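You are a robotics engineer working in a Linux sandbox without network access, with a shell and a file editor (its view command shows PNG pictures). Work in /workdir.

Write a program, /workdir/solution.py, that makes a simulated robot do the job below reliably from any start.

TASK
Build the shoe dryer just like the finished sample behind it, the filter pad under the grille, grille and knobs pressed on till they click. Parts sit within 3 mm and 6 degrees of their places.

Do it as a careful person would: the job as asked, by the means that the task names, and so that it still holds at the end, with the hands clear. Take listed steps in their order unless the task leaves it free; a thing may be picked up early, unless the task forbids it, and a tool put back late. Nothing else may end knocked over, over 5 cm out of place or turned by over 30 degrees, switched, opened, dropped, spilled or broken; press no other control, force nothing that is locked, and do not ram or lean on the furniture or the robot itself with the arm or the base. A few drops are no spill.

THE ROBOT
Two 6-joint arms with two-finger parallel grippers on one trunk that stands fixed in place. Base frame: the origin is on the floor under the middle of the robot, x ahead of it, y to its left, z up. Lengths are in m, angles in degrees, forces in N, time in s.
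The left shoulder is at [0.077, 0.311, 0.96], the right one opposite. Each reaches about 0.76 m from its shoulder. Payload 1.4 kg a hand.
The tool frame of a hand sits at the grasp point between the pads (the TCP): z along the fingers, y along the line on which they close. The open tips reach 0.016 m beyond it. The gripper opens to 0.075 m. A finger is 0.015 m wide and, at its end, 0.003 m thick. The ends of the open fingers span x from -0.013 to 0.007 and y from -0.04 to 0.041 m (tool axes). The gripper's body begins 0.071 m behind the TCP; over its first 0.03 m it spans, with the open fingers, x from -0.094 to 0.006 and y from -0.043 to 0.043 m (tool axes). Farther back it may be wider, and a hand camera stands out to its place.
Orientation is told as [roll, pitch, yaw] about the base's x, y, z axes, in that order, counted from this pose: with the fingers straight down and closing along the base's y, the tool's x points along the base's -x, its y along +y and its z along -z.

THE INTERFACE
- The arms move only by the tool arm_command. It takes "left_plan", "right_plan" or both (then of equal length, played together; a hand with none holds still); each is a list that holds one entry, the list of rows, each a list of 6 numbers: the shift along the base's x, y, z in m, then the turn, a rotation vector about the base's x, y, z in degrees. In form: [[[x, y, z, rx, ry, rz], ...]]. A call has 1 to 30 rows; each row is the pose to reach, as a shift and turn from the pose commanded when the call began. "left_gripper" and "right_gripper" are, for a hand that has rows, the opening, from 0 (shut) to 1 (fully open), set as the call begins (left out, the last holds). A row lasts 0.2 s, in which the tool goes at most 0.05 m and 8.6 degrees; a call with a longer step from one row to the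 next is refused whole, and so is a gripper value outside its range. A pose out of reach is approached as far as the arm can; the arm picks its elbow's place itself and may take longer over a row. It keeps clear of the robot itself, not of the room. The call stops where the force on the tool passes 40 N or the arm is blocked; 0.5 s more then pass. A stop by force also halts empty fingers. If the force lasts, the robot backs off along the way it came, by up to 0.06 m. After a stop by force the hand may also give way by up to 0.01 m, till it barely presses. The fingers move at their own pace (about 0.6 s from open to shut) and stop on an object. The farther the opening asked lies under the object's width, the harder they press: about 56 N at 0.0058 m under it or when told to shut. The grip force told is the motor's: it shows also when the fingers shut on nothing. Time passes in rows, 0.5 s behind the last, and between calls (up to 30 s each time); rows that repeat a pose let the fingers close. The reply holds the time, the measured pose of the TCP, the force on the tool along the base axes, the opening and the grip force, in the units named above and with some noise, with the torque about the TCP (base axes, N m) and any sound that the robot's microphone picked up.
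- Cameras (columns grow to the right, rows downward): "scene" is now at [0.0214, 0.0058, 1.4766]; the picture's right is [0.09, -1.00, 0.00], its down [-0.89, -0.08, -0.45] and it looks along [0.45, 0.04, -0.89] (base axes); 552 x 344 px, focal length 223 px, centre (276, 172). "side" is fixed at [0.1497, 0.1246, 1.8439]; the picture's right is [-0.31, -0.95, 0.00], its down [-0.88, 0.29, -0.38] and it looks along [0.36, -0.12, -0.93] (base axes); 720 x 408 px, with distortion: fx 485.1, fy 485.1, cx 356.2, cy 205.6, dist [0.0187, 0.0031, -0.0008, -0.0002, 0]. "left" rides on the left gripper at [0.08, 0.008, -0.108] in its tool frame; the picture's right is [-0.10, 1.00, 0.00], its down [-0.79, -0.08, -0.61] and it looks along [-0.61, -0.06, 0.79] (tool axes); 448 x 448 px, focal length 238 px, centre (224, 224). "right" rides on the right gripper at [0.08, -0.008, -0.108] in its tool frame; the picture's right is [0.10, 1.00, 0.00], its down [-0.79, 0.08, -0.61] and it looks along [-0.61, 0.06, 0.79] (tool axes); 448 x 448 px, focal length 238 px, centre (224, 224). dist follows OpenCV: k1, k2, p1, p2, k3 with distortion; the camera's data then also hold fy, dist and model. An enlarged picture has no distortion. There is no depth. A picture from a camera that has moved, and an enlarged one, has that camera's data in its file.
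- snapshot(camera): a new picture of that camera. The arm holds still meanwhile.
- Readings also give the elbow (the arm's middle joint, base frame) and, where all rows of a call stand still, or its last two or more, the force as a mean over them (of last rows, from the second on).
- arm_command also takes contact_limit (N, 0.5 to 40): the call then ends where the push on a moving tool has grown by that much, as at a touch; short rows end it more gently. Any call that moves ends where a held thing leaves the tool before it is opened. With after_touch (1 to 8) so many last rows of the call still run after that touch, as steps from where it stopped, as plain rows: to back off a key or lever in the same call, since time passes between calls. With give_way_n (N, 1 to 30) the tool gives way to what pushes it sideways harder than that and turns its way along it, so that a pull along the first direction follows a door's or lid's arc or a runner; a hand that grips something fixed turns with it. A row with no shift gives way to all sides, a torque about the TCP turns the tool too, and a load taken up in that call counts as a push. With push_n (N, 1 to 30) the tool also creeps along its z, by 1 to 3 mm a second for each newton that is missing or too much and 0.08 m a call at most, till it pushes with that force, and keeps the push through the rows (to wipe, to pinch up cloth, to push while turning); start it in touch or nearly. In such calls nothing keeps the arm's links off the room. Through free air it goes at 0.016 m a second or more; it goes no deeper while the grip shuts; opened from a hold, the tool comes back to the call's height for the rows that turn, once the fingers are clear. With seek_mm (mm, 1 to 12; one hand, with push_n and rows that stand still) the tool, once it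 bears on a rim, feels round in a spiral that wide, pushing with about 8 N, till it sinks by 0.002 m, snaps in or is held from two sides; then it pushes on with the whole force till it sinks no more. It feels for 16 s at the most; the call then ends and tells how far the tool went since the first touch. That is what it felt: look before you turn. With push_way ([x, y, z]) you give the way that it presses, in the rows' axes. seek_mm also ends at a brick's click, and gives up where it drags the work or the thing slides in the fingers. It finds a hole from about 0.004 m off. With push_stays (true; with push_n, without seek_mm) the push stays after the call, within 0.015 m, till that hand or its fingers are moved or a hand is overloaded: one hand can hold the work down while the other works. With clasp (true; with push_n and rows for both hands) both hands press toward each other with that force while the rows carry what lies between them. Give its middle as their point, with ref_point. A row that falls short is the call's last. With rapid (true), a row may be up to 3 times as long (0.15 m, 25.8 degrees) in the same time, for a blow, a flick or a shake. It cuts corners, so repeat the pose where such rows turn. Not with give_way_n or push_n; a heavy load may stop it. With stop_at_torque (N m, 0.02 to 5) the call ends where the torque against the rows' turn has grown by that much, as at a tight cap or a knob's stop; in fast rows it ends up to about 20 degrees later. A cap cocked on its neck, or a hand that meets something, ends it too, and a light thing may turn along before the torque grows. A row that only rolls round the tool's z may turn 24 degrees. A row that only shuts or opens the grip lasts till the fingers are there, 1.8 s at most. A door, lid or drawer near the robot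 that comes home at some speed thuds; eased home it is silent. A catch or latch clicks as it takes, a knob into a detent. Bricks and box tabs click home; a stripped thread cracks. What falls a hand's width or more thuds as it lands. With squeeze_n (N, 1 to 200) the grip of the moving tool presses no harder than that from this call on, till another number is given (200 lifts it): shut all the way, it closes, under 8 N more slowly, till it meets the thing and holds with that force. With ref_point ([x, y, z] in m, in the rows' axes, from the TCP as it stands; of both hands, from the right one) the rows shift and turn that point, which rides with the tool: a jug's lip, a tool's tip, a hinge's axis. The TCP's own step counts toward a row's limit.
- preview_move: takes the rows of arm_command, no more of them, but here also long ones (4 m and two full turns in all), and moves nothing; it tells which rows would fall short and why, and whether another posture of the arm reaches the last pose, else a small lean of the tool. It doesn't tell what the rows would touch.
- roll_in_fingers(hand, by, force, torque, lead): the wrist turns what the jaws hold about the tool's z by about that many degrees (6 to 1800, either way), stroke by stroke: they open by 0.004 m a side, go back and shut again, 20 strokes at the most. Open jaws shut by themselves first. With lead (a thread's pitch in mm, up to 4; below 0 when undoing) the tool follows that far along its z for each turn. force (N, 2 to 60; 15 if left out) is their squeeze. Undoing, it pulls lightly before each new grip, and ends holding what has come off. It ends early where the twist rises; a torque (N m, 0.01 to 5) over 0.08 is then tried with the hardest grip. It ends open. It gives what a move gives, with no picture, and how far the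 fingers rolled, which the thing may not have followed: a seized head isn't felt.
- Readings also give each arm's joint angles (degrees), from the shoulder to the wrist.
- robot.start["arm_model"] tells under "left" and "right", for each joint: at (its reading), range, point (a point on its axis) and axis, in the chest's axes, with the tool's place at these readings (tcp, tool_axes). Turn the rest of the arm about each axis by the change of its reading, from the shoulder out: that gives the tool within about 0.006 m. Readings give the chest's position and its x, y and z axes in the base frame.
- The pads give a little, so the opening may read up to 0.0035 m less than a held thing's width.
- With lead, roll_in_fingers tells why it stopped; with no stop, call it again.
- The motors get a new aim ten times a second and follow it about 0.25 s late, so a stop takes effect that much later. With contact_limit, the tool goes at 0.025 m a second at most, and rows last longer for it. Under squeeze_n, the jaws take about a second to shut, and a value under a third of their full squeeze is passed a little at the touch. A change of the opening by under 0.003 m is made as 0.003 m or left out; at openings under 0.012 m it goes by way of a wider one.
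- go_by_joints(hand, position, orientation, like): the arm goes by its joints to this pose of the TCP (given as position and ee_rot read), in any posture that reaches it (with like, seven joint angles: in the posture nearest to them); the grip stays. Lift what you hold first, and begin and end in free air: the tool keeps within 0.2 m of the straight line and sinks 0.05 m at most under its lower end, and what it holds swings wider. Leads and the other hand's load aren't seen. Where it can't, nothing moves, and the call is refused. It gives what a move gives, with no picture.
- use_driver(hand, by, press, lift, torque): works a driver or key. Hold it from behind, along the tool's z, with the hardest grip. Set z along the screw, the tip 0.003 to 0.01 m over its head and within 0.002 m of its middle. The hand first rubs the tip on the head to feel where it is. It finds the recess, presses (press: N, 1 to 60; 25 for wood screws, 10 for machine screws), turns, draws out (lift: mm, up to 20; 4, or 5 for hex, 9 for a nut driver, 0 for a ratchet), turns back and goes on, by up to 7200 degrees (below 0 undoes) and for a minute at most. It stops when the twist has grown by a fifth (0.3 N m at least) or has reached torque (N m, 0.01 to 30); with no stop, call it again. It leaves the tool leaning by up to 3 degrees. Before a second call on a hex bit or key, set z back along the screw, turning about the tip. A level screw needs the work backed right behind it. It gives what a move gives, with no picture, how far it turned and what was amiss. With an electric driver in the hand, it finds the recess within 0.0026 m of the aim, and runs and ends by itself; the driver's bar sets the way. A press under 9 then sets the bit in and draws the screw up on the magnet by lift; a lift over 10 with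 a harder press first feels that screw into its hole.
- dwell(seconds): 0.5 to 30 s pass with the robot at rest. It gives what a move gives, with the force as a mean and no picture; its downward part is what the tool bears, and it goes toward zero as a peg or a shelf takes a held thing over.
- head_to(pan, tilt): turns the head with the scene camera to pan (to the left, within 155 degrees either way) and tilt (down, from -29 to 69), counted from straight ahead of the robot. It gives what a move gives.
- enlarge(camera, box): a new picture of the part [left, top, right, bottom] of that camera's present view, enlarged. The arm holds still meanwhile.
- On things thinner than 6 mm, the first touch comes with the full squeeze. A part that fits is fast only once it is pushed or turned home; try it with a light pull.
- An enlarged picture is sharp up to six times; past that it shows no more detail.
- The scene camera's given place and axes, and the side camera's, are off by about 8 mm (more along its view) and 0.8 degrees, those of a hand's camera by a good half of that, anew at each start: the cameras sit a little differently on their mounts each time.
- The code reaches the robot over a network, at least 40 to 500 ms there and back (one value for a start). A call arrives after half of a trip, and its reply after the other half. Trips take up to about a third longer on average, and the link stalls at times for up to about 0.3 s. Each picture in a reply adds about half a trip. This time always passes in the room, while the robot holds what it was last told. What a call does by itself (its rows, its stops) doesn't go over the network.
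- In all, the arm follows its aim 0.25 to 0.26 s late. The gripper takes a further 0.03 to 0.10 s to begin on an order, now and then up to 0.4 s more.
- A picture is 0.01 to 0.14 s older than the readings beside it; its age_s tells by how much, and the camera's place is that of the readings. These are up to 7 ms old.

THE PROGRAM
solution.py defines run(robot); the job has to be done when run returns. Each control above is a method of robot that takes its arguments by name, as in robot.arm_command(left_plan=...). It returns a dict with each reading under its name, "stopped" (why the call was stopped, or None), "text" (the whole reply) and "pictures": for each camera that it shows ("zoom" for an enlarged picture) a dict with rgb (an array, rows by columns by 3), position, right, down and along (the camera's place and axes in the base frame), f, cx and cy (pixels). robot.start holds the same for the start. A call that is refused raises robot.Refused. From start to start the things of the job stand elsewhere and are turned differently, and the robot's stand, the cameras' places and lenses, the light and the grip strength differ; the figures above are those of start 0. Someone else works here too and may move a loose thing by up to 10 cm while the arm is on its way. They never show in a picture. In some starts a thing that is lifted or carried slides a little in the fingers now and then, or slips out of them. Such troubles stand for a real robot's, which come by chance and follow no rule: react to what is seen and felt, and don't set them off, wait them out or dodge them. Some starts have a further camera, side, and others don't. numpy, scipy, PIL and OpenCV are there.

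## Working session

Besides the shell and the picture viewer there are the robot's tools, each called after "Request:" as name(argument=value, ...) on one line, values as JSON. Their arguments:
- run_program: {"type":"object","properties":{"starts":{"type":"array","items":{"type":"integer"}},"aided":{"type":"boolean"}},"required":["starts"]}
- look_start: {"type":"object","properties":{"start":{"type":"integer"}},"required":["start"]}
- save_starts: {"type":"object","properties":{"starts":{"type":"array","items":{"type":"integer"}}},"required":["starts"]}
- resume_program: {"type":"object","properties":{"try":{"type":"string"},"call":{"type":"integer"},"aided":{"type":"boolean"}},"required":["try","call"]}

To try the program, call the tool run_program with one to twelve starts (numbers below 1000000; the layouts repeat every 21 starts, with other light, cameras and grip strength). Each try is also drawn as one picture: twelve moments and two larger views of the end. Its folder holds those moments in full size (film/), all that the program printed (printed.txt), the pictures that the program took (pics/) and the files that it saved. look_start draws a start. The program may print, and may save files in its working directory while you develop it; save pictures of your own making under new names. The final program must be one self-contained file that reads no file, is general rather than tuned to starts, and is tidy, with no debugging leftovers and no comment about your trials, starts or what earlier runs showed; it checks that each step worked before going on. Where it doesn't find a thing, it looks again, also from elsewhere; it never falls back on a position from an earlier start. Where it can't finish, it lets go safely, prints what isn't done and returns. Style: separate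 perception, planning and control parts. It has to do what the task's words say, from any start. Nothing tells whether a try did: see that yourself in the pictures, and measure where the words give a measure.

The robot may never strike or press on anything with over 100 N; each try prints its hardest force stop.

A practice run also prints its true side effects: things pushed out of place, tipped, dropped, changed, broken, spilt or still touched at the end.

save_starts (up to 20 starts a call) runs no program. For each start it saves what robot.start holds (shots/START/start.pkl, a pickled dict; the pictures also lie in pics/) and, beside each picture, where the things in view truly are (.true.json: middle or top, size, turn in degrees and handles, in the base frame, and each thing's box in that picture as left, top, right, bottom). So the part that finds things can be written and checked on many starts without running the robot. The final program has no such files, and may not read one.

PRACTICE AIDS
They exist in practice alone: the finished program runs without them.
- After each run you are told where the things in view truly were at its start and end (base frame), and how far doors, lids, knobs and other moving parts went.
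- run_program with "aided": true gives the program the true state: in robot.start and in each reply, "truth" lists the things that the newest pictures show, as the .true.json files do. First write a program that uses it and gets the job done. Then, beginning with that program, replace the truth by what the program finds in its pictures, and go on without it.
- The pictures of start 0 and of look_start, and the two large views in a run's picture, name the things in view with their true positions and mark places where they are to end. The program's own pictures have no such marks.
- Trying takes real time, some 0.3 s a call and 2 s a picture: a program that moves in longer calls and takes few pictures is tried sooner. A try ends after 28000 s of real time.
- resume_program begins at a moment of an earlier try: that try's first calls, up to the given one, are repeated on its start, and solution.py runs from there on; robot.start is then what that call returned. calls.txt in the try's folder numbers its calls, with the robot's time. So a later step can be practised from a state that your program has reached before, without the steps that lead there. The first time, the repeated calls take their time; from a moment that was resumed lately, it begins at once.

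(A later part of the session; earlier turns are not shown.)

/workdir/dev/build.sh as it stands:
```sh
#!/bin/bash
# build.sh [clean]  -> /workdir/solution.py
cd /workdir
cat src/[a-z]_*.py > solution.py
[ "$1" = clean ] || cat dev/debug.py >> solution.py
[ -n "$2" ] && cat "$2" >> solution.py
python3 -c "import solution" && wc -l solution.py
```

```bash
cd /workdir && cat dev/debug.py | head -220
```

```text
# ---------------------------------------------------------------- development only
import time as _time, pickle as _pickle, traceback as _tb
np.set_printoptions(precision=1, suppress=True, linewidth=200)
_S = dict(truth=None, n=0, calls=0, b=None, t0=_time.time(), pics=[])
def _e(A, B): return difference(A, B) / spread(1, 1)
def _p(*a):
    with open('log.txt', 'a') as f: _print(re.sub(' +', ' ', ' '.join(map(str, (f"[{_S['calls']}]", *a)))).replace('[ ', '[').replace(' ]', ']'), file=f)
_print = print
def print(*a, **k):
    _p('>>', *a)
    if not a[0].startswith('Setback'): _print(f"[{_S['calls']}]", *a, **k)
def _wrap(owner, name):
    def deco(f):
        g = globals(); old = g[name] if owner is None else getattr(owner, name)
        new = lambda *a, **k: f(old, *a, **k)
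        g.__setitem__(name, new) if owner is None else setattr(owner, name, new)
    return deco
def _draw(v, items, others=(), text='', size=448):
    k = size / v.rgb.shape[0]; im = cv2.resize(v.rgb, None, fx=k, fy=k, interpolation=cv2.INTER_AREA)
    for (sh, T), col in zip(items, ((0, 255, 0), (255, 0, 255), (0, 255, 255))):
        for p in edge_points(sh, T, v, [o for o in others if o[0] is not sh or not np.allclose(o[1], T, atol=.02)], gap=5 / k, most=3000).pixels:
            cv2.circle(im, tuple(((p + .5) * k * 16 - 8).astype(int)), 12, col, -1, cv2.LINE_AA, 4)
    cv2.putText(im, text, (3, 14), 0, .5, (255, 255, 0)); return im
def _save(tag, ims):
    cv2.imwrite(f"d{_S['calls']:04d}_{tag}.jpg", np.hstack(ims)[..., ::-1], [cv2.IMWRITE_JPEG_QUALITY, 88])
def _rec(tag, kind, T, views, others):
    names = {id(v): k for k, v in globals().items() if isinstance(v, Shape)} | {id(v.shape): k + '.shape' for k, v in globals().items() if isinstance(v, Kind)} | {id(v): f'FINGERS[{k}]' for k, v in FINGERS.items()} | {id(v): f'LINKS[{k}]' for k, v in enumerate(LINKS)}
    _pickle.dump(dict(tag=tag, kind=kind.name, T=T, views=[(cv2.imencode('.jpg', v.rgb, [cv2.IMWRITE_JPEG_QUALITY, 97])[1], v.f, v.centre, v.T) for v in views], others=[(names[id(s)], X) for s, X in others], truth=_S['truth'], W=_S.get('W'), hold=_S['b'].load and _S['b'].load.hold), open(f"r{_S['calls']:04d}.pkl", 'wb'))
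def _true(kind, T):
    ts = [t for t in _S['truth'] or () if t['name'] == kind.name]
    if not ts: return ''
    c = middle_of(kind.shape, T); W = _S.get('W', np.eye(4)); c = apply(W, c[None])[0]
    t = min(ts, key=lambda t: norm(np.array(t['centre']) - c))
    return f"e{(c - t['centre']) * 1000} t{t['tilt']}"
@_wrap(Link, 'call')
def _(old, self, control, **k):
    _S['calls'] += 1; r = old(self, control, **k)
    if r.get('truth'): _S['truth'] = r['truth']
    if control == 'arm_command':
        h = [l for l in r['text'].split('\n') if 'heard' in l]
        for hand in SIDES:
            F = np.array(r[hand + '_ft_force'])
            if hand + '_plan' in k and not _S.get('lower'):
                _S.setdefault('F', []).append(norm(F))
                if norm(F) > 12: _p('   force', hand, F, [f.name for f in _tb.extract_stack() if f.name not in ('_', '<lambda>')][-4:-1])
        if h or r['stopped']: _p('   !!', h, r['stopped'], *[np.array(r[x + '_position']) * 1000 for x in SIDES if x + '_plan' in k and r['stopped']])
    return r
@_wrap(Eyes, 'discover')
def _(old, self):
    r = old(self)
    if r:
        B = self.scene.base; _p('base', B[:3, 3] * 1000, np.arctan2(B[1, 0], B[0, 0]) / DEG, [(s.kind.name[:5], round(s.place[0, 3] * 1000), round(s.place[0, 0])) for s in self.scene.seats[2:]], self.head.gains * 100)
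    else: _p('discover failed')
    return r
@_wrap(Eyes, 'search')
def _(old, self, view, robot, changed):
    before = list(self.scene.parts); miss = self.scene.missing(); old(self, view, robot, changed)
    new = [p for p in self.scene.parts if p not in before]
    if miss:
        _p('search: missing', len(miss), 'found', [(p.kind.name, (p.T[:3, 3] * 1000).round().tolist(), round(p.T[2, 2], 1)) for p in new] if len(new) < 4 else len(new), 'still', [k.name for k in self.scene.missing()])
        im = view.rgb.copy()
        for p in self.scene.parts:
            for x in edge_points(p.kind.shape, p.T, view, gap=4).pixels: cv2.circle(im, tuple(x.round().astype(int)), 0, (0, 255, 0) if p in new else (255, 0, 255))
        _save('search', [im]); _pickle.dump((view.rgb, view.f, view.centre, view.T, self.scene.base, [(p.kind.name, p.T) for p in before], [k.name for k in miss]), open(f"s{_S['calls']:04d}.pkl", 'wb'))
    if 'W' not in _S and _S['truth'] and len(self.scene.parts) > 8:
        A = np.array([middle_of(p.kind.shape, p.T) for p in self.scene.parts]); ts = _S['b'].link.robot.start['truth'] + _S['truth']
        Bm = np.array([min((t['centre'] for t in ts if t['name'] == p.kind.name), key=lambda c: norm(c - a), default=a) for p, a in zip(self.scene.parts, A)])
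        x = least_squares(lambda x: (apply(twist(np.r_[x[:3], 0, 0, x[3]]), A) - Bm).ravel() * 1000, np.zeros(4), loss='soft_l1').x
        W = twist(np.r_[x[:3], 0, 0, x[3]]); B = W @ self.scene.base
        Bt = shift(*B[:2, 3].round(2), .79) @ rot(2, round(np.arctan2(B[1, 0], B[0, 0]) / DEG / 15) * 15 * DEG)
        _p('true base?', B[:3, 3] * 1000, _e(B, Bt)); _S['W'] = Bt @ inv(self.scene.base) if norm(_e(B, Bt)[:2]) < 2.5 else W
@_wrap(Builder, 'calibrate')
def _(old, self, arm):
    r = old(self, arm); m = arm.model
    if m.sightings: _p('calib', arm.hand, len(m.sightings), 'res', (np.array([untwist(a @ m.camera(q) @ s) for q, a, s, w in m.sightings]) / spread(1, 1)).std(0), m.errors / np.r_[[DEG] * 9, spread(1, 1), spread(1, 1)], self.eyes.cameras[arm.hand].gains * 100)
    return r
@_wrap(None, 'locate')
def _(old, kind, poses, view, reach, sigma, others=(), *a, **k):
    r = old(kind, poses, view, reach, sigma, others, *a, **k); _S['loc'] = (r, view, others); return r
@_wrap(Eyes, 'calibrate')
def _(old, self, hand):
    n = len(self.models[hand].sightings); r = old(self, hand); f, v, o = _S['loc']
    if n == len(self.models[hand].sightings): _p('  calib view failed', f.fit and (f.fit.quality, f.fit.count)); _save('calib', [_draw(v, [(BASE, f.T), (BASE, self.scene.base)], o)])
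    return r
@_wrap(Eyes, 'find_fingertips')
def _(old, self, hand, views):
    m = self.models[hand]; a = inv(m.mount)[:3, 3]; old(self, hand, views)
    _p('tips', hand, m.tcps and ((m.tcps[0] - a) * 1000, (m.tcps[0] - inv(m.mount)[:3, 3]) * 1000))
    _save('tips', [_draw(View(v.rgb, v.f, v.centre, m.mount), [(fingertips(self.link.opening(hand)), np.eye(4))], size=672) for v in views[:2]])
@_wrap(None, 'identify')
def _(old, kind, point, above, near, base, others):
    t = _time.time(); f = old(kind, point, above, near, base, others); point = np.array(point)
    _p(f'   identify {kind.name} {f.score:.2f}', 'at', middle_of(kind.shape, f.T) * 1000, 'tilt', round(np.degrees(np.arccos(np.clip(f.T[2, 2], -1, 1)))), _true(kind, f.T), f'{_time.time() - t:.0f}s')
    _rec('ident', kind, (point, base, f.T), [near, above], others); _save('ident', [_draw(v, [(kind.shape, f.T)], others, f'{f.score:.2f}') for v in (near, above)]); return f
@_wrap(Eyes, 'search_changes')
def _(old, self, view, robot, changed):
    n = len(self.scene.parts); old(self, view, robot, changed)
    for p in self.scene.parts[n:]: _p('suspect', p.kind.name, p.T[:3, 3] * 1000, _true(p.kind, p.T))
import os as _os
_n = re.search(r'start(\d+)', _os.getcwd()); DROPS = 0.35 if _n and 1000 <= int(_n[1]) < 4000 else 0; NOZZLES = _n and 3000 <= int(_n[1]) < 4000; KNOBS = _n and 2000 <= int(_n[1]) < 3000
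@_wrap(Arm, 'follow')
def _(old, self, path, pace):
    b = _S['b']; rng = _S.setdefault('rng', np.random.default_rng(int(abs(b.link.robot.start['left_position'][0]) * 1e5)))
    if DROPS and b.load and b.load.arm is self and b.load.held and rng.random() < (b.load.kind.is_round if KNOBS else b.load.kind in (SHOE, MITTEN) if NOZZLES else DROPS) and _S.setdefault('drops', []).count(b.load.kind) < 1:
        _S['drops'].append(b.load.kind); full = np.vstack([self.q, path]); s = rng.random() * (len(full) - 1) * (.5 if NOZZLES else 1); k = int(s)
        old(self, np.vstack([full[1:k + 1], full[k] + (s - k) * (full[k + 1] - full[k])]), pace)
        if NOZZLES: self.glide(shift(z=.04) @ self.aim); self.glide(self.aim @ shift(z=PINCH) @ rot(1, np.arcsin(-self.aim[2, 0]) - (-10 if abs(self.aim[2, 0]) > .5 else 60) * DEG) @ shift(z=-PINCH))
        _p('DROP', b.load.kind.name, (self.tool @ b.load.hold)[:3, 3] * 1000); self.open(b.load.width + .02); self.shut(200); return
    return old(self, path, pace)
@_wrap(Eyes, 'part_on_table')
def _(old, self, hand, part, reach):
    r = old(self, hand, part, reach); f, v, o = _S['loc']
    _p(f'   look {f.score:.2f}', 'moved', _e(part.T, f.T), _true(part.kind, f.T), 'tool err', _e(_S['b'].arms[hand].tool, f.T @ _S['move'].grasp) if reach < .01 else '')
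    _rec('look', part.kind, part.T, [v], o); _save('look', [_draw(v, [(part.kind.shape, f.T)], o, f'{f.score:.2f}')]); return r
@_wrap(None, 'best_fit')
def _(old, kind, guesses, cov, views, others, slack):
    r = old(kind, guesses, cov, views, others, slack); _S.setdefault('bf', []).append((r, views, others)); return r
def _last(kind, T, tag):
    L = _S.pop('bf'); f, views, o = next((x for x in L if T is not None and np.allclose(x[0].T, T)), L[0])
    _rec(tag, kind, T if T is not None else f.T, views, o)
    _save(tag, [_draw(v, [(kind.shape, f.T), (BASE, _S['b'].scene.base)], o + [(kind.shape, f.T)], f'{f.score:.2f}') for v in views])
    return f'{L[0][0].score:.2f}' + (f'/{max(x[0].score for x in L[1:]):.2f}' if L[1:] else '')
@_wrap(Eyes, 'hold_of')
def _(old, self, hand, kind, hold, *a):
    _S.pop('bf', 0); r = old(self, hand, kind, hold, *a); pin = inv(hold) @ shift(z=PINCH)
    _p('   hold', _last(kind, None, 'hold'), r is not None and _e(hold @ pin, r @ pin), 'w', self.link.opening(hand)); return r
@_wrap(Eyes, 'at_seat')
def _(old, self, hand, seat, hold=None, part=None, learn=False):
    _S.pop('bf', 0); kind = seat.kind; r = old(self, hand, seat, hold, part, learn); sc = _last(kind, r and r[0], 'seat')
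    pin = inv(hold) @ shift(z=PINCH) if hold is not None else None
    _p('   seat' if hold is not None else '   left', sc, r and _e(r[1], r[0]), 'dhold', r and hold is not None and _e(hold @ pin, r[2] @ pin)[[0, 1, 2, 4]], r and _true(kind, r[0])); return r
@_wrap(Builder, 'lower')
def _(old, self, height, count):
    arm = self.load.arm; T0 = arm.tool; g = arm.send; log = []; _S['lower'] = True
    def send(qs, **k):
        g(qs, **k); F = self.link.reply[arm.hand + '_ft_force']; log.append(f"{norm(difference(T0, arm.aim)[:3]) * 1000:.0f}:{(T0[2, 3] - arm.tool[2, 3]) * 1000:.1f}/{F[2]:.0f},{np.hypot(*F[:2]):.0f}N")
    arm.send = send
    try: r = old(self, height, count)
    finally: del arm.send; _S['lower'] = False
    _p(f'   lower {height * 1000:.1f}', *log, r, _e(T0, arm.tool)[:2]); return r
@_wrap(Arm, 'sink_to')
def _(old, arm, level):
    g = arm.glide; T0 = arm.tool
    def glide(T, *a):
        g(T, *a); _p('   over', (arm.tool[2, 3] - level) * 1000, _e(T0, arm.tool), np.array(arm.link.reply[arm.hand + '_ft_force']))
    if _S.get('shove'):
        d = _S['shove'].pop(0); g(arm.aim @ shift(y=d) ); _p('   shoved', d, _e(T0, arm.tool)); T0 = arm.tool
    arm.glide = glide
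    try: return old(arm, level)
    finally: del arm.glide
@_wrap(Builder, 'carry_out')
def _(old, self, m):
    _S['move'] = m; tl = lambda T: round(np.degrees(np.arccos(np.clip(-T[2, 2], -1, 1))) * (1 if T[2, 0] <= 0 else -1))
    _p(f"== {m.part.kind.name} {self.working[m.arm].hand} {'seat' if m.seat else 'table'}{' skewed' * bool(m.skewed)} cost {m.cost:.1f} w {m.width * 1000:.0f} tilt {tl(m.part.T @ m.grasp)}>{tl(m.place @ m.grasp)} from {m.part.T[:3, 3] * 1000} to {m.place[:3, 3] * 1000} t={self.link.reply['t']:.0f} real={_time.time() - _S['t0']:.0f}")
    return old(self, m)
@_wrap(Builder, 'build')
def _(old, self):
    _S['b'] = self
    try: return old(self)
    except Setback: raise
    except Exception: _p(_tb.format_exc()); print('CRASH', _tb.format_exc()[-500:])
    finally: import resource; print(f"end t={self.link.reply['t']:.0f} real={_time.time() - _S['t0']:.0f} cpu={_time.process_time():.0f} {resource.getrusage(0).ru_maxrss // 1000}MB"); _p('forces', np.percentile(_S['F'], [50, 90, 99, 100]))
if _n and 4000 <= int(_n[1]) < 5000: _S['shove'] = [0.005, -0.003, 0.002]
```

```bash
cd /workdir && dev/build.sh clean && cp solution.py dev/solution_054.py && awk 'length>120' solution.py | wc -l; python3 -m pyflakes solution.py 2>&1 | head; grep -nE 'open\(|pickle|truth|imwrite|start[0-9]| run [0-9]' solution.py | grep -v 'arm.open\|def open' | head; grep -n 'print(' solution.py
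```

```text
2658 solution.py
0
python3.13: No module named pyflakes
2299:        print(f"Setback: {setback}.")
2645:            print("Not done: nothing is assembled.")
2647:            print("Not done: " + ", ".join(seat.kind.name for seat in self.scene.open_seats) + ".")
2649:            print("The shoe dryer is built.")
2657:        print(f"Stopping: {problem!r}.")
```

Request:
run_program(starts=[212,213,214,215,216,217,218,219,220,221,222,223], aided=false)

```text
start 212: the program ran to its end; ended at 1005 s after 638 calls; force stops 0; side effects: none; picture: runs/054_start212/film.png
truly, at the start (base frame, m): long duct middle [0.535, 0.164, 0.807], turned 29.0 degrees; long duct middle [0.408, -0.321, 0.807], turned -117.0 degrees; short duct middle [0.329, -0.134, 0.787], turned -147.0 degrees; short duct middle [0.601, -0.424, 0.787], turned -107.0 degrees; shoe nozzle middle [0.648, -0.069, 0.763], turned -3.0 degrees; shoe nozzle middle [0.452, 0.297, 0.763], turned 113.0 degrees; mitten nozzle middle [0.552, 0.104, 0.769], turned -99.0 degrees; mitten nozzle middle [0.33, -0.322, 0.769], turned 100.0 degrees; filter pad middle [0.488, -0.313, 0.749], turned 62.0 degrees; cedar block middle [0.472, -0.388, 0.762], turned 135.0 degrees; filter grille middle [0.395, -0.036, 0.746], turned -49.0 degrees; heat knob middle [0.388, 0.13, 0.749], turned -100.0 degrees; timer knob middle [0.501, -0.5, 0.749], turned 22.0 degrees; dryer base middle [0.52, -0.12, 0.771], turned -90.0 degrees; folded football shirt middle [0.475, 0.757, 0.791], turned -90.0 degrees
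truly, at the end (base frame, m): long duct middle [0.55, -0.089, 0.837], turned -90.0 degrees; long duct middle [0.55, -0.027, 0.837], turned -90.0 degrees; short duct middle [0.55, -0.151, 0.817], turned -90.0 degrees; short duct middle [0.55, -0.213, 0.817], turned -90.0 degrees; shoe nozzle middle [0.54, -0.088, 0.913], turned -90.0 degrees; shoe nozzle middle [0.54, -0.027, 0.913], turned -91.0 degrees; mitten nozzle middle [0.55, -0.212, 0.879], turned -90.0 degrees; mitten nozzle middle [0.551, -0.15, 0.879], turned 90.0 degrees; filter pad middle [0.488, -0.05, 0.779], turned 90.0 degrees; cedar block middle [0.488, -0.12, 0.792], turned 90.0 degrees; filter grille middle [0.488, -0.05, 0.796], turned -90.0 degrees; heat knob middle [0.488, -0.168, 0.8], turned -143.0 degrees; timer knob middle [0.488, -0.218, 0.8], turned 19.0 degrees
The shoe dryer is built.

start 213: the program ran to its end; ended at 888 s after 537 calls; force stops 0; side effects: none; picture: runs/054_start213/film.png
truly, at the start (base frame, m): long duct middle [0.352, 0.632, 0.807], turned -75.0 degrees; long duct middle [0.431, 0.295, 0.807], turned 52.0 degrees; short duct middle [0.307, 0.584, 0.787], turned -113.0 degrees; short duct middle [0.579, 0.231, 0.787], turned -157.0 degrees; shoe nozzle middle [0.603, 0.516, 0.763], turned -144.0 degrees; shoe nozzle middle [0.189, 0.635, 0.763], turned -51.0 degrees; mitten nozzle middle [0.528, 0.506, 0.769], turned 113.0 degrees; mitten nozzle middle [0.655, 0.237, 0.769], turned -39.0 degrees; filter pad middle [0.485, 0.238, 0.749], turned 161.0 degrees; cedar block middle [0.75, 0.187, 0.762], turned -84.0 degrees; filter grille middle [0.33, 0.353, 0.746], turned -175.0 degrees; heat knob middle [0.129, 0.666, 0.749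], turned -23.0 degrees; timer knob middle [0.555, 0.044, 0.749], turned 83.0 degrees; dryer base middle [0.417, 0.46, 0.771], turned -45.0 degrees
truly, at the end (base frame, m): long duct middle [0.417, 0.503, 0.837], turned -45.0 degrees; long duct middle [0.373, 0.547, 0.837], turned 135.0 degrees; short duct middle [0.505, 0.415, 0.817], turned 135.0 degrees; short duct middle [0.461, 0.459, 0.817], turned 135.0 degrees; shoe nozzle middle [0.41, 0.496, 0.913], turned -45.0 degrees; shoe nozzle middle [0.366, 0.539, 0.913], turned -45.0 degrees; mitten nozzle middle [0.505, 0.415, 0.879], turned -45.0 degrees; mitten nozzle middle [0.46, 0.459, 0.879], turned -45.0 degrees; filter pad middle [0.345, 0.486, 0.779], turned -45.0 degrees; cedar block middle [0.395, 0.437, 0.792], turned -45.0 degrees; filter grille middle [0.345, 0.486, 0.796], turned 135.0 degrees; heat knob middle [0.429, 0.403, 0.8], turned -64.0 degrees; timer knob middle [0.464, 0.368, 0.8], turned 56.0 degrees
The shoe dryer is built.

start 214: the program ran to its end; ended at 1047 s after 660 calls; force stops 0; side effects: none; picture: runs/054_start214/film.png
truly, at the start (base frame, m): long duct middle [0.476, 0.162, 0.807], turned 35.0 degrees; long duct middle [0.353, -0.19, 0.807], turned -18.0 degrees; short duct middle [0.549, 0.289, 0.787], turned -102.0 degrees; short duct middle [0.635, -0.023, 0.787], turned -17.0 degrees; shoe nozzle middle [0.477, -0.33, 0.763], turned 10.0 degrees; shoe nozzle middle [0.344, 0.372, 0.763], turned -169.0 degrees; mitten nozzle middle [0.677, 0.094, 0.769], turned 171.0 degrees; mitten nozzle middle [0.489, -0.396, 0.769], turned -73.0 degrees; filter pad middle [0.395, -0.062, 0.749], turned -34.0 degrees; cedar block middle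 [0.624, -0.312, 0.762], turned -148.0 degrees; filter grille middle [0.363, 0.094, 0.746], turned -10.0 degrees; heat knob middle [0.425, 0.327, 0.749], turned -124.0 degrees; timer knob middle [0.389, -0.418, 0.749], turned -35.0 degrees; dryer base middle [0.52, -0.02, 0.771], turned -90.0 degrees
truly, at the end (base frame, m): long duct middle [0.55, 0.073, 0.837], turned 90.0 degrees; long duct middle [0.55, 0.011, 0.837], turned 90.0 degrees; short duct middle [0.55, -0.051, 0.817], turned -90.0 degrees; short duct middle [0.55, -0.113, 0.817], turned -90.0 degrees; shoe nozzle middle [0.54, 0.011, 0.913], turned -90.0 degrees; shoe nozzle middle [0.54, 0.073, 0.913], turned -90.0 degrees; mitten nozzle middle [0.55, -0.112, 0.879], turned 90.0 degrees; mitten nozzle middle [0.55, -0.05, 0.879], turned -90.0 degrees; filter pad middle [0.488, 0.049, 0.779], turned 90.0 degrees; cedar block middle [0.488, -0.02, 0.792], turned -90.0 degrees; filter grille middle [0.488, 0.05, 0.796], turned -90.0 degrees; heat knob middle [0.488, -0.068, 0.8], turned -169.0 degrees; timer knob middle [0.488, -0.118, 0.8], turned -21.0 degrees
Setback: the shoe nozzle isn't where it was.
The shoe dryer is built.

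start 215: the program ran to its end; ended at 1062 s after 714 calls; force stops 0; side effects: none; picture: runs/054_start215/film.png
truly, at the start (base frame, m): long duct middle [0.705, 0.023, 0.807], turned -23.0 degrees; long duct middle [0.589, -0.271, 0.807], turned 8.0 degrees; short duct middle [0.581, 0.153, 0.787], turned -2.0 degrees; short duct middle [0.361, -0.432, 0.787], turned -110.0 degrees; shoe nozzle middle [0.419, -0.137, 0.763], turned 161.0 degrees; shoe nozzle middle [0.57, 0.336, 0.763], turned -40.0 degrees; mitten nozzle middle [0.623, 0.228, 0.769], turned 160.0 degrees; mitten nozzle middle [0.431, -0.469, 0.769], turned -160.0 degrees; filter pad middle [0.483, -0.297, 0.749], turned 39.0 degrees; cedar block middle [0.372, -0.325, 0.762], turned -143.0 degrees; filter grille middle [0.409, -0.016, 0.746], turned 6.0 degrees; heat knob middle [0.482, 0.232, 0.749], turned -113.0 degrees; timer knob middle [0.484, -0.366, 0.749], turned 54.0 degrees; dryer base middle [0.57, -0.07, 0.771], turned -90.0 degrees
truly, at the end (base frame, m): long duct middle [0.6, -0.039, 0.837], turned -90.0 degrees; long duct middle [0.6, 0.023, 0.837], turned 90.0 degrees; short duct middle [0.6, -0.163, 0.817], turned -90.0 degrees; short duct middle [0.6, -0.101, 0.817], turned -90.0 degrees; shoe nozzle middle [0.59, 0.023, 0.913], turned -90.0 degrees; shoe nozzle middle [0.59, -0.039, 0.913], turned -90.0 degrees; mitten nozzle middle [0.601, -0.162, 0.879], turned 90.0 degrees; mitten nozzle middle [0.6, -0.101, 0.879], turned -90.0 degrees; filter pad middle [0.538, 0.0, 0.779], turned 90.0 degrees; cedar block middle [0.538, -0.07, 0.792], turned -90.0 degrees; filter grille middle [0.538, 0.0, 0.796], turned -90.0 degrees; heat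 knob middle [0.538, -0.118, 0.8], turned -67.0 degrees; timer knob middle [0.538, -0.168, 0.8], turned -160.0 degrees
The shoe dryer is built.

start 216: the program ran to its end; ended at 1172 s after 650 calls; force stops 0; side effects: none; picture: runs/054_start216/film.png
truly, at the start (base frame, m): long duct middle [0.483, 0.321, 0.807], turned 66.0 degrees; long duct middle [0.305, -0.135, 0.807], turned 111.0 degrees; short duct middle [0.43, 0.357, 0.787], turned 128.0 degrees; short duct middle [0.683, -0.212, 0.787], turned -165.0 degrees; shoe nozzle middle [0.502, -0.347, 0.763], turned 130.0 degrees; shoe nozzle middle [0.506, 0.213, 0.763], turned -79.0 degrees; mitten nozzle middle [0.43, 0.425, 0.769], turned -100.0 degrees; mitten nozzle middle [0.51, -0.209, 0.769], turned -100.0 degrees; filter pad middle [0.393, -0.251, 0.749], turned 129.0 degrees; cedar block middle [0.457, -0.287, 0.762], turned 15.0 degrees; filter grille middle [0.337, 0.039, 0.746], turned -69.0 degrees; heat knob middle [0.336, 0.221, 0.749], turned -86.0 degrees; timer knob middle [0.402, -0.494, 0.749], turned -142.0 degrees; dryer base middle [0.52, -0.02, 0.771], turned -90.0 degrees
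truly, at the end (base frame, m): long duct middle [0.55, 0.073, 0.837], turned 90.0 degrees; long duct middle [0.55, 0.011, 0.837], turned 90.0 degrees; short duct middle [0.55, -0.113, 0.817], turned 90.0 degrees; short duct middle [0.55, -0.051, 0.817], turned -90.0 degrees; shoe nozzle middle [0.54, 0.011, 0.913], turned -90.0 degrees; shoe nozzle middle [0.54, 0.072, 0.913], turned -90.0 degrees; mitten nozzle middle [0.551, -0.113, 0.879], turned -90.0 degrees; mitten nozzle middle [0.551, -0.051, 0.879], turned -90.0 degrees; filter pad middle [0.487, 0.05, 0.779], turned 90.0 degrees; cedar block middle [0.488, -0.02, 0.792], turned 89.0 degrees; filter grille middle [0.488, 0.05, 0.796], turned -90.0 degrees; heat knob middle [0.488, -0.068, 0.8], turned -41.0 degrees; timer knob middle [0.488, -0.118, 0.8], turned -127.0 degrees
The shoe dryer is built.

start 217: the program ran to its end; ended at 1221 s after 724 calls; force stops 0; side effects: none; picture: runs/054_start217/film.png
truly, at the start (base frame, m): long duct middle [0.678, 0.13, 0.807], turned 3.0 degrees; long duct middle [0.476, -0.239, 0.807], turned -57.0 degrees; short duct middle [0.5, -0.039, 0.787], turned -170.0 degrees; short duct middle [0.476, -0.587, 0.787], turned 136.0 degrees; shoe nozzle middle [0.646, -0.448, 0.763], turned -75.0 degrees; shoe nozzle middle [0.533, 0.125, 0.763], turned 63.0 degrees; mitten nozzle middle [0.409, -0.186, 0.769], turned -127.0 degrees; mitten nozzle middle [0.557, -0.465, 0.769], turned 88.0 degrees; filter pad middle [0.57, -0.395, 0.749], turned -121.0 degrees; cedar block middle [0.484, -0.31, 0.762], turned -50.0 degrees; filter grille middle [0.459, -0.118, 0.746], turned -1.0 degrees; heat knob middle [0.57, 0.061, 0.749],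 turned -97.0 degrees; timer knob middle [0.477, -0.518, 0.749], turned 89.0 degrees; dryer base middle [0.62, -0.12, 0.771], turned -90.0 degrees
truly, at the end (base frame, m): long duct middle [0.65, -0.089, 0.837], turned -90.0 degrees; long duct middle [0.65, -0.027, 0.837], turned -90.0 degrees; short duct middle [0.65, -0.151, 0.817], turned 90.0 degrees; short duct middle [0.65, -0.213, 0.817], turned 90.0 degrees; shoe nozzle middle [0.639, -0.026, 0.913], turned -90.0 degrees; shoe nozzle middle [0.64, -0.089, 0.913], turned -90.0 degrees; mitten nozzle middle [0.65, -0.15, 0.879], turned -90.0 degrees; mitten nozzle middle [0.65, -0.213, 0.879], turned 90.0 degrees; filter pad middle [0.588, -0.05, 0.779], turned -90.0 degrees; cedar block middle [0.589, -0.12, 0.792], turned -90.0 degrees; filter grille middle [0.588, -0.05, 0.796], turned -90.0 degrees; heat knob middle [0.588, -0.168, 0.8], turned -160.0 degrees; timer knob middle [0.588, -0.218, 0.8], turned -122.0 degrees
The shoe dryer is built.

start 218: the program ran to its end; ended at 924 s after 585 calls; force stops 0; side effects: none; picture: runs/054_start218/film.png
truly, at the start (base frame, m): long duct middle [0.691, 0.027, 0.807], turned 70.0 degrees; long duct middle [0.563, -0.488, 0.807], turned 125.0 degrees; short duct middle [0.357, -0.282, 0.787], turned -119.0 degrees; short duct middle [0.602, -0.307, 0.787], turned -95.0 degrees; shoe nozzle middle [0.263, -0.284, 0.763], turned -107.0 degrees; shoe nozzle middle [0.491, 0.091, 0.763], turned -38.0 degrees; mitten nozzle middle [0.476, -0.021, 0.769], turned -32.0 degrees; mitten nozzle middle [0.352, -0.452, 0.769], turned 171.0 degrees; filter pad middle [0.325, -0.379, 0.749], turned -138.0 degrees; cedar block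 middle [0.492, -0.487, 0.762], turned -61.0 degrees; filter grille middle [0.346, -0.116, 0.746], turned 13.0 degrees; heat knob middle [0.35, -0.031, 0.749], turned 45.0 degrees; timer knob middle [0.294, -0.508, 0.749], turned -102.0 degrees; dryer base middle [0.47, -0.27, 0.771], turned -90.0 degrees
truly, at the end (base frame, m): long duct middle [0.5, -0.239, 0.837], turned 90.0 degrees; long duct middle [0.5, -0.177, 0.837], turned 90.0 degrees; short duct middle [0.5, -0.301, 0.817], turned 90.0 degrees; short duct middle [0.5, -0.363, 0.817], turned -90.0 degrees; shoe nozzle middle [0.49, -0.24, 0.913], turned -90.0 degrees; shoe nozzle middle [0.49, -0.177, 0.913], turned -90.0 degrees; mitten nozzle middle [0.5, -0.364, 0.879], turned -90.0 degrees; mitten nozzle middle [0.5, -0.3, 0.879], turned -90.0 degrees; filter pad middle [0.438, -0.2, 0.779], turned -90.0 degrees; cedar block middle [0.439, -0.27, 0.792], turned -90.0 degrees; filter grille middle [0.438, -0.2, 0.796], turned 90.0 degrees; heat knob middle [0.438, -0.318, 0.8], turned -45.0 degrees; timer knob middle [0.438, -0.368, 0.8], turned -118.0 degrees; folded football shirt middle [0.425, 0.607, 0.791], turned -90.0 degrees; folded football shirt middle [0.42, 0.608, 0.771], turned -89.0 degrees; folded football shirt middle [0.419, 0.603, 0.75], turned -91.0 degrees
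Setback: the filter pad doesn't sit right.
The shoe dryer is built.

start 219: the program ran to its end; ended at 1033 s after 614 calls; force stops 0; side effects: none; picture: runs/054_start219/film.png
truly, at the start (base frame, m): long duct middle [0.517, 0.505, 0.807], turned -90.0 degrees; long duct middle [0.633, 0.008, 0.807], turned 172.0 degrees; short duct middle [0.503, 0.346, 0.787], turned 96.0 degrees; short duct middle [0.336, -0.191, 0.787], turned 139.0 degrees; shoe nozzle middle [0.73, -0.105, 0.763], turned 175.0 degrees; shoe nozzle middle [0.361, 0.254, 0.763], turned -152.0 degrees; mitten nozzle middle [0.63, 0.075, 0.769], turned -67.0 degrees; mitten nozzle middle [0.373, -0.255, 0.769], turned 8.0 degrees; filter pad middle [0.375, -0.067, 0.749], turned 11.0 degrees; cedar block middle [0.503, -0.171, 0.762], turned -36.0 degrees; filter grille middle [0.344, 0.142, 0.746], turned -110.0 degrees; heat knob middle [0.378, 0.457, 0.749], turned 149.0 degrees; timer knob middle [0.314, -0.284, 0.749], turned 164.0 degrees; dryer base middle [0.52, 0.08, 0.771], turned -90.0 degrees
truly, at the end (base frame, m): long duct middle [0.55, 0.173, 0.837], turned -90.0 degrees; long duct middle [0.55, 0.111, 0.837], turned 90.0 degrees; short duct middle [0.55, 0.049, 0.817], turned 90.0 degrees; short duct middle [0.55, -0.013, 0.817], turned 90.0 degrees; shoe nozzle middle [0.54, 0.111, 0.913], turned -90.0 degrees; shoe nozzle middle [0.54, 0.172, 0.913], turned -90.0 degrees; mitten nozzle middle [0.551, -0.014, 0.879], turned -90.0 degrees; mitten nozzle middle [0.55, 0.049, 0.879], turned 90.0 degrees; filter pad middle [0.488, 0.15, 0.779], turned -91.0 degrees; cedar block middle [0.488, 0.08, 0.792], turned -90.0 degrees; filter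 grille middle [0.488, 0.15, 0.796], turned 90.0 degrees; heat knob middle [0.488, 0.032, 0.8], turned -135.0 degrees; timer knob middle [0.488, -0.018, 0.8], turned -166.0 degrees
The shoe dryer is built.

start 220: the program ran to its end; ended at 1120 s after 681 calls; force stops 0; side effects: none; picture: runs/054_start220/film.png
truly, at the start (base frame, m): long duct middle [0.662, 0.019, 0.807], turned 154.0 degrees; long duct middle [0.593, -0.37, 0.807], turned -163.0 degrees; short duct middle [0.589, 0.384, 0.787], turned 41.0 degrees; short duct middle [0.458, -0.362, 0.787], turned -3.0 degrees; shoe nozzle middle [0.656, -0.163, 0.763], turned -21.0 degrees; shoe nozzle middle [0.556, 0.147, 0.763], turned 41.0 degrees; mitten nozzle middle [0.371, 0.307, 0.769], turned -141.0 degrees; mitten nozzle middle [0.636, -0.257, 0.769], turned -102.0 degrees; filter pad middle [0.358, -0.159, 0.749], turned 173.0 degrees; cedar block middle [0.466, -0.24, 0.762], turned -27.0 degrees; filter grille middle [0.465, 0.14, 0.746], turned -66.0 degrees; heat knob middle [0.349, 0.217, 0.749], turned -137.0 degrees; timer knob middle [0.384, -0.365, 0.749], turned 73.0 degrees; dryer base middle [0.52, -0.07, 0.771], turned -90.0 degrees
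truly, at the end (base frame, m): long duct middle [0.55, -0.039, 0.837], turned 90.0 degrees; long duct middle [0.55, 0.023, 0.837], turned -90.0 degrees; short duct middle [0.55, -0.163, 0.817], turned -90.0 degrees; short duct middle [0.55, -0.101, 0.817], turned -90.0 degrees; shoe nozzle middle [0.54, 0.023, 0.913], turned -90.0 degrees; shoe nozzle middle [0.54, -0.038, 0.913], turned -90.0 degrees; mitten nozzle middle [0.549, -0.163, 0.879], turned -90.0 degrees; mitten nozzle middle [0.55, -0.1, 0.879], turned -90.0 degrees; filter pad middle [0.488, 0.0, 0.779], turned 90.0 degrees; cedar block middle [0.488, -0.07, 0.792], turned -90.0 degrees; filter grille middle [0.488, 0.0, 0.796], turned -90.0 degrees; heat knob middle [0.488, -0.118, 0.8], turned 87.0 degrees; timer knob middle [0.488, -0.168, 0.8], turned -77.0 degrees
The shoe dryer is built.

start 221: the program ran to its end; ended at 1398 s after 740 calls; force stops 0; side effects: none; picture: runs/054_start221/film.png
truly, at the start (base frame, m): long duct middle [0.399, 0.288, 0.807], turned 51.0 degrees; long duct middle [0.594, -0.309, 0.807], turned 119.0 degrees; short duct middle [0.663, 0.107, 0.787], turned 97.0 degrees; short duct middle [0.432, -0.426, 0.787], turned 115.0 degrees; shoe nozzle middle [0.47, -0.249, 0.763], turned 164.0 degrees; shoe nozzle middle [0.631, 0.387, 0.763], turned -30.0 degrees; mitten nozzle middle [0.468, 0.33, 0.769], turned -19.0 degrees; mitten nozzle middle [0.697, -0.299, 0.769], turned -15.0 degrees; filter pad middle [0.429, -0.128, 0.749], turned -83.0 degrees; cedar block middle [0.717, -0.08, 0.762], turned 86.0 degrees; filter grille middle [0.4, 0.086, 0.746], turned -94.0 degrees; heat knob middle [0.491, 0.147, 0.749], turned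 -52.0 degrees; timer knob middle [0.414, -0.303, 0.749], turned -92.0 degrees; dryer base middle [0.57, -0.02, 0.771], turned -90.0 degrees
truly, at the end (base frame, m): long duct middle [0.6, 0.073, 0.837], turned 89.0 degrees; long duct middle [0.6, 0.011, 0.837], turned 90.0 degrees; short duct middle [0.6, -0.113, 0.817], turned 90.0 degrees; short duct middle [0.6, -0.051, 0.817], turned 90.0 degrees; shoe nozzle middle [0.59, 0.011, 0.913], turned -90.0 degrees; shoe nozzle middle [0.59, 0.073, 0.913], turned -91.0 degrees; mitten nozzle middle [0.6, -0.051, 0.879], turned -90.0 degrees; mitten nozzle middle [0.601, -0.112, 0.879], turned -90.0 degrees; filter pad middle [0.538, 0.05, 0.779], turned -90.0 degrees; cedar block middle [0.538, -0.02, 0.792], turned 90.0 degrees; filter grille middle [0.538, 0.05, 0.796], turned 90.0 degrees; heat knob middle [0.538, -0.068, 0.8], turned -96.0 degrees; timer knob middle [0.538, -0.118, 0.8], turned 56.0 degrees
The shoe dryer is built.

start 222: the program ran to its end; ended at 1121 s after 733 calls; force stops 0; side effects: none; picture: runs/054_start222/film.png
truly, at the start (base frame, m): long duct middle [0.468, 0.264, 0.807], turned 179.0 degrees; long duct middle [0.692, -0.334, 0.807], turned -168.0 degrees; short duct middle [0.589, 0.246, 0.787], turned -45.0 degrees; short duct middle [0.553, -0.336, 0.787], turned -11.0 degrees; shoe nozzle middle [0.419, -0.167, 0.763], turned -55.0 degrees; shoe nozzle middle [0.499, -0.021, 0.763], turned -49.0 degrees; mitten nozzle middle [0.736, 0.128, 0.769], turned -46.0 degrees; mitten nozzle middle [0.514, -0.542, 0.769], turned 108.0 degrees; filter pad middle [0.501, -0.119, 0.749], turned -67.0 degrees; cedar block middle [0.492, -0.31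, 0.762], turned 98.0 degrees; filter grille middle [0.604, 0.092, 0.746], turned 97.0 degrees; heat knob middle [0.456, 0.157, 0.749], turned -67.0 degrees; timer knob middle [0.448, -0.422, 0.749], turned -70.0 degrees; dryer base middle [0.62, -0.12, 0.771], turned -90.0 degrees
truly, at the end (base frame, m): long duct middle [0.65, -0.027, 0.837], turned 90.0 degrees; long duct middle [0.65, -0.089, 0.837], turned -90.0 degrees; short duct middle [0.65, -0.213, 0.817], turned -90.0 degrees; short duct middle [0.65, -0.151, 0.817], turned -90.0 degrees; shoe nozzle middle [0.64, -0.088, 0.913], turned -90.0 degrees; shoe nozzle middle [0.64, -0.027, 0.913], turned -90.0 degrees; mitten nozzle middle [0.65, -0.212, 0.879], turned -90.0 degrees; mitten nozzle middle [0.65, -0.15, 0.879], turned 90.0 degrees; filter pad middle [0.588, -0.05, 0.779], turned -90.0 degrees; cedar block middle [0.588, -0.12, 0.792], turned 90.0 degrees; filter grille middle [0.588, -0.05, 0.796], turned 90.0 degrees; heat knob middle [0.588, -0.168, 0.8], turned -158.0 degrees; timer knob middle [0.588, -0.218, 0.8], turned -42.0 degrees
The shoe dryer is built.

start 223: the program ran to its end; ended at 1219 s after 621 calls; force stops 0; side effects: none; picture: runs/054_start223/film.png
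truly, at the start (base frame, m): long duct middle [0.529, 0.009, 0.807], turned 86.0 degrees; long duct middle [0.668, -0.505, 0.807], turned -130.0 degrees; short duct middle [0.395, -0.241, 0.787], turned 11.0 degrees; short duct middle [0.547, -0.36, 0.787], turned 87.0 degrees; shoe nozzle middle [0.396, -0.43, 0.763], turned -155.0 degrees; shoe nozzle middle [0.666, 0.034, 0.763], turned -41.0 degrees; mitten nozzle middle [0.502, 0.115, 0.769], turned 59.0 degrees; mitten nozzle middle [0.454, -0.183, 0.769], turned -21.0 degrees; filter pad middle [0.449, -0.326, 0.749], turned 37.0 degrees; cedar block middle [0.714, -0.325, 0.762], turned -85.0 degrees; filter grille middle [0.411, -0.1, 0.746], turned 122.0 degrees; heat knob middle [0.395, 0.037, 0.749], turned -158.0 degrees; timer knob middle [0.508, -0.418, 0.749], turned -86.0 degrees; dryer base middle [0.57, -0.17, 0.771], turned -90.0 degrees
truly, at the end (base frame, m): long duct middle [0.6, -0.077, 0.837], turned 90.0 degrees; long duct middle [0.6, -0.139, 0.837], turned -90.0 degrees; short duct middle [0.6, -0.263, 0.817], turned -90.0 degrees; short duct middle [0.6, -0.201, 0.817], turned 90.0 degrees; shoe nozzle middle [0.59, -0.077, 0.913], turned -90.0 degrees; shoe nozzle middle [0.59, -0.139, 0.913], turned -90.0 degrees; mitten nozzle middle [0.601, -0.262, 0.879], turned 90.0 degrees; mitten nozzle middle [0.601, -0.2, 0.879], turned -90.0 degrees; filter pad middle [0.538, -0.1, 0.779], turned -90.0 degrees; cedar block middle [0.538, -0.17, 0.792], turned -90.0 degrees; filter grille middle [0.538, -0.1, 0.796], turned -90.0 degrees; heat knob middle [0.538, -0.218, 0.8], turned 129.0 degrees; timer knob middle [0.538, -0.268, 0.8], turned 110.0 degrees
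The shoe dryer is built.
```

```bash
cd /workdir && cmp solution.py dev/solution_054.py && echo same && ls runs/054_start212 runs/054_start212/film | head -40; cat runs/054_start218/printed.txt
```

```text
same
runs/054_start212:
calls.txt
film
film.png
pics
printed.txt
solution.py

runs/054_start212/film:
00_0s.png
01_30s.png
02_65s.png
03_115s.png
04_168s.png
05_244s.png
06_306s.png
07_425s.png
08_586s.png
09_773s.png
10_871s.png
11_1005s.png
Setback: the filter pad doesn't sit right.
The shoe dryer is built.
```

View /workdir/runs/054_start218/film.png

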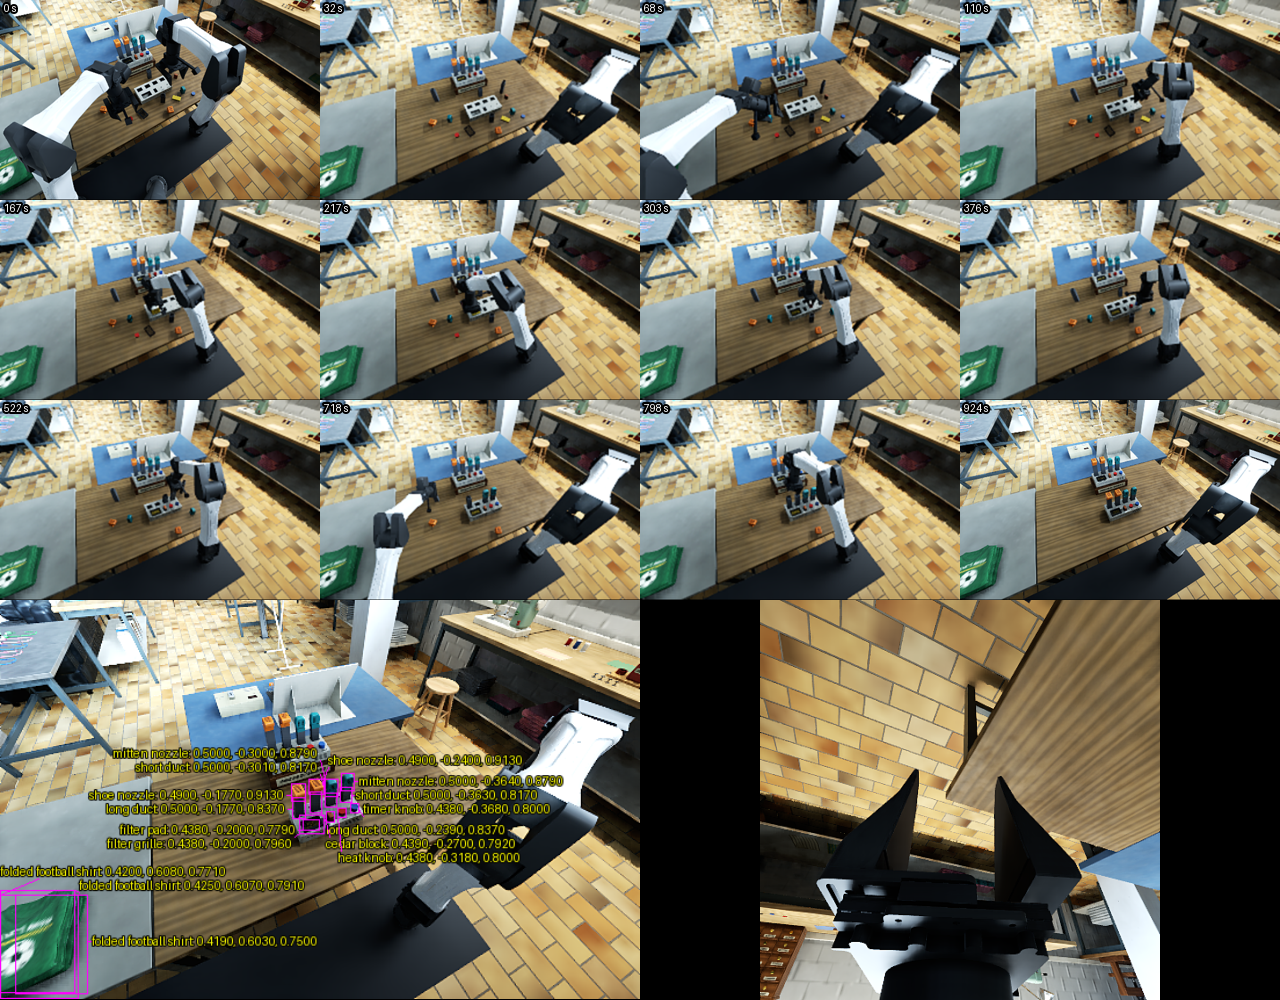

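```bash
cd /workdir && ls runs/054_start219/pics | grep -v json | tail -8; head -c 1200 runs/054_start219/calls.txt; echo; for s in $(seq 212 223); do echo -n "$s: "; grep -ciE 'click|snap[^s]' runs/054_start$s/calls.txt; done; cat dev/mp.py
```

```text
657_zoom.png
658_zoom.png
660_zoom.png
661_zoom.png
662_zoom.png
663_zoom.png
664_zoom.png
665_zoom.png
1 4.8 s arm_command
2 8.9 s arm_command
3 9.1 s snapshot
4 13.3 s head_to
5 13.4 s snapshot
6 13.9 s enlarge
7 14.3 s enlarge
8 22.0 s enlarge
9 26.8 s arm_command
10 28.9 s arm_command
11 29.1 s enlarge
12 29.4 s enlarge
13 29.6 s enlarge
14 29.9 s enlarge
15 30.1 s enlarge
16 30.4 s enlarge
17 39.6 s arm_command
18 39.8 s snapshot
19 44.5 s arm_command
20 44.7 s snapshot
21 51.8 s arm_command
22 52.7 s arm_command
23 52.9 s snapshot
24 56.4 s arm_command
25 56.6 s snapshot
26 62.3 s arm_command
27 62.5 s snapshot
28 65.8 s arm_command
29 66.0 s snapshot
30 71.1 s arm_command
31 71.4 s snapshot
32 77.8 s arm_command
33 84.2 s arm_command
34 84.3 s snapshot
35 89.1 s arm_command
36 89.3 s snapshot
37 96.4 s arm_command
38 97.3 s arm_command
39 97.5 s snapshot
40 103.6 s arm_command
41 103.8 s snapshot
42 108.4 s arm_command
43 108.6 s snapshot
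44 111.7 s arm_command
45 111.9 s snapshot
46 116.6 s arm_command
47 116.8 s snapshot
48 123.8 s arm_command
49 124.1 s enlarge
50 131.2 s arm_command
51 132.1 s arm_command
52 132.3 s enlarge
53 146.1 s arm_command
54 147.0 s arm_command
55 149.2 s arm_command
56 155.6 s arm_command
57 155.7 s enlarge
58 158.0 s arm_command
59 160.3 s arm_co
212: 0
213: 0
214: 0
215: 0
216: 0
217: 0
218: 0
219: 0
220: 0
221: 0
222: 0
223: 0
import sys, cv2, numpy as np, glob
run, cols, h = sys.argv[1], int(sys.argv[2]), int(sys.argv[3])
ims=[]
for n in sys.argv[4].split(','):
    f=glob.glob(f'runs/{run}/pics/{int(n):03d}_*.png')[0]
    im=cv2.imread(f); k=h/im.shape[0]; im=cv2.resize(im,None,fx=k,fy=k,interpolation=cv2.INTER_AREA)
    g=float(sys.argv[5]) if len(sys.argv)>5 else 1
    im=(255*(im/255.)**g).astype(np.uint8)
    cv2.putText(im,f.split('/')[-1],(3,14),0,.5,(0,255,255)); ims.append(im)
w=max(i.shape[1] for i in ims); ims=[np.pad(i,((0,h-i.shape[0]),(0,w-i.shape[1]),(0,0))) for i in ims]
while len(ims)%cols: ims.append(0*ims[0])
cv2.imwrite('v/a.png',np.vstack([np.hstack(ims[i:i+cols]) for i in range(0,len(ims),cols)]))
```

```bash
cd /workdir && ls runs/054_start219/pics | grep -v json | tr '\n' ' ' | cut -c1-700; echo; ls runs/054_start219/pics | grep -v json | tail -22 | tr '\n' ' '; python3 dev/mp.py 054_start219 3 420 $(ls runs/054_start219/pics | grep zoom.png | sed -n '1,3p' | cut -d_ -f1 | tr '\n' ',')$(ls runs/054_start219/pics | grep zoom.png | tail -9 | head -3 | cut -d_ -f1 | paste -sd,)
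```

```text
000_left.png 000_right.png 000_scene.png 000_side.png 004_scene.png 006_scene.png 007_zoom.png 008_zoom.png 009_zoom.png 014_zoom.png 015_zoom.png 016_zoom.png 017_zoom.png 018_zoom.png 019_zoom.png 022_left.png 024_left.png 029_left.png 031_left.png 034_left.png 036_left.png 039_left.png 044_right.png 046_right.png 051_right.png 054_right.png 056_right.png 059_right.png 061_right.png 064_zoom.png 068_zoom.png 075_zoom.png 078_zoom.png 082_zoom.png 084_left.png 085_zoom.png 086_zoom.png 090_left.png 091_zoom.png 092_zoom.png 094_left.png 095_zoom.png 096_zoom.png 099_left.png 100_zoom.png 101_zoom.png 104_zoom.png 105_zoom.png 106_zoom.png 107_zoom.png 108_zoom.png 109_zoom.png 113_zoom.png 

629_zoom.png 630_zoom.png 631_zoom.png 632_zoom.png 635_zoom.png 639_zoom.png 642_zoom.png 644_left.png 645_zoom.png 646_zoom.png 649_left.png 650_zoom.png 651_zoom.png 656_left.png 657_zoom.png 658_zoom.png 660_zoom.png 661_zoom.png 662_zoom.png 663_zoom.png 664_zoom.png 665_zoom.png 
```

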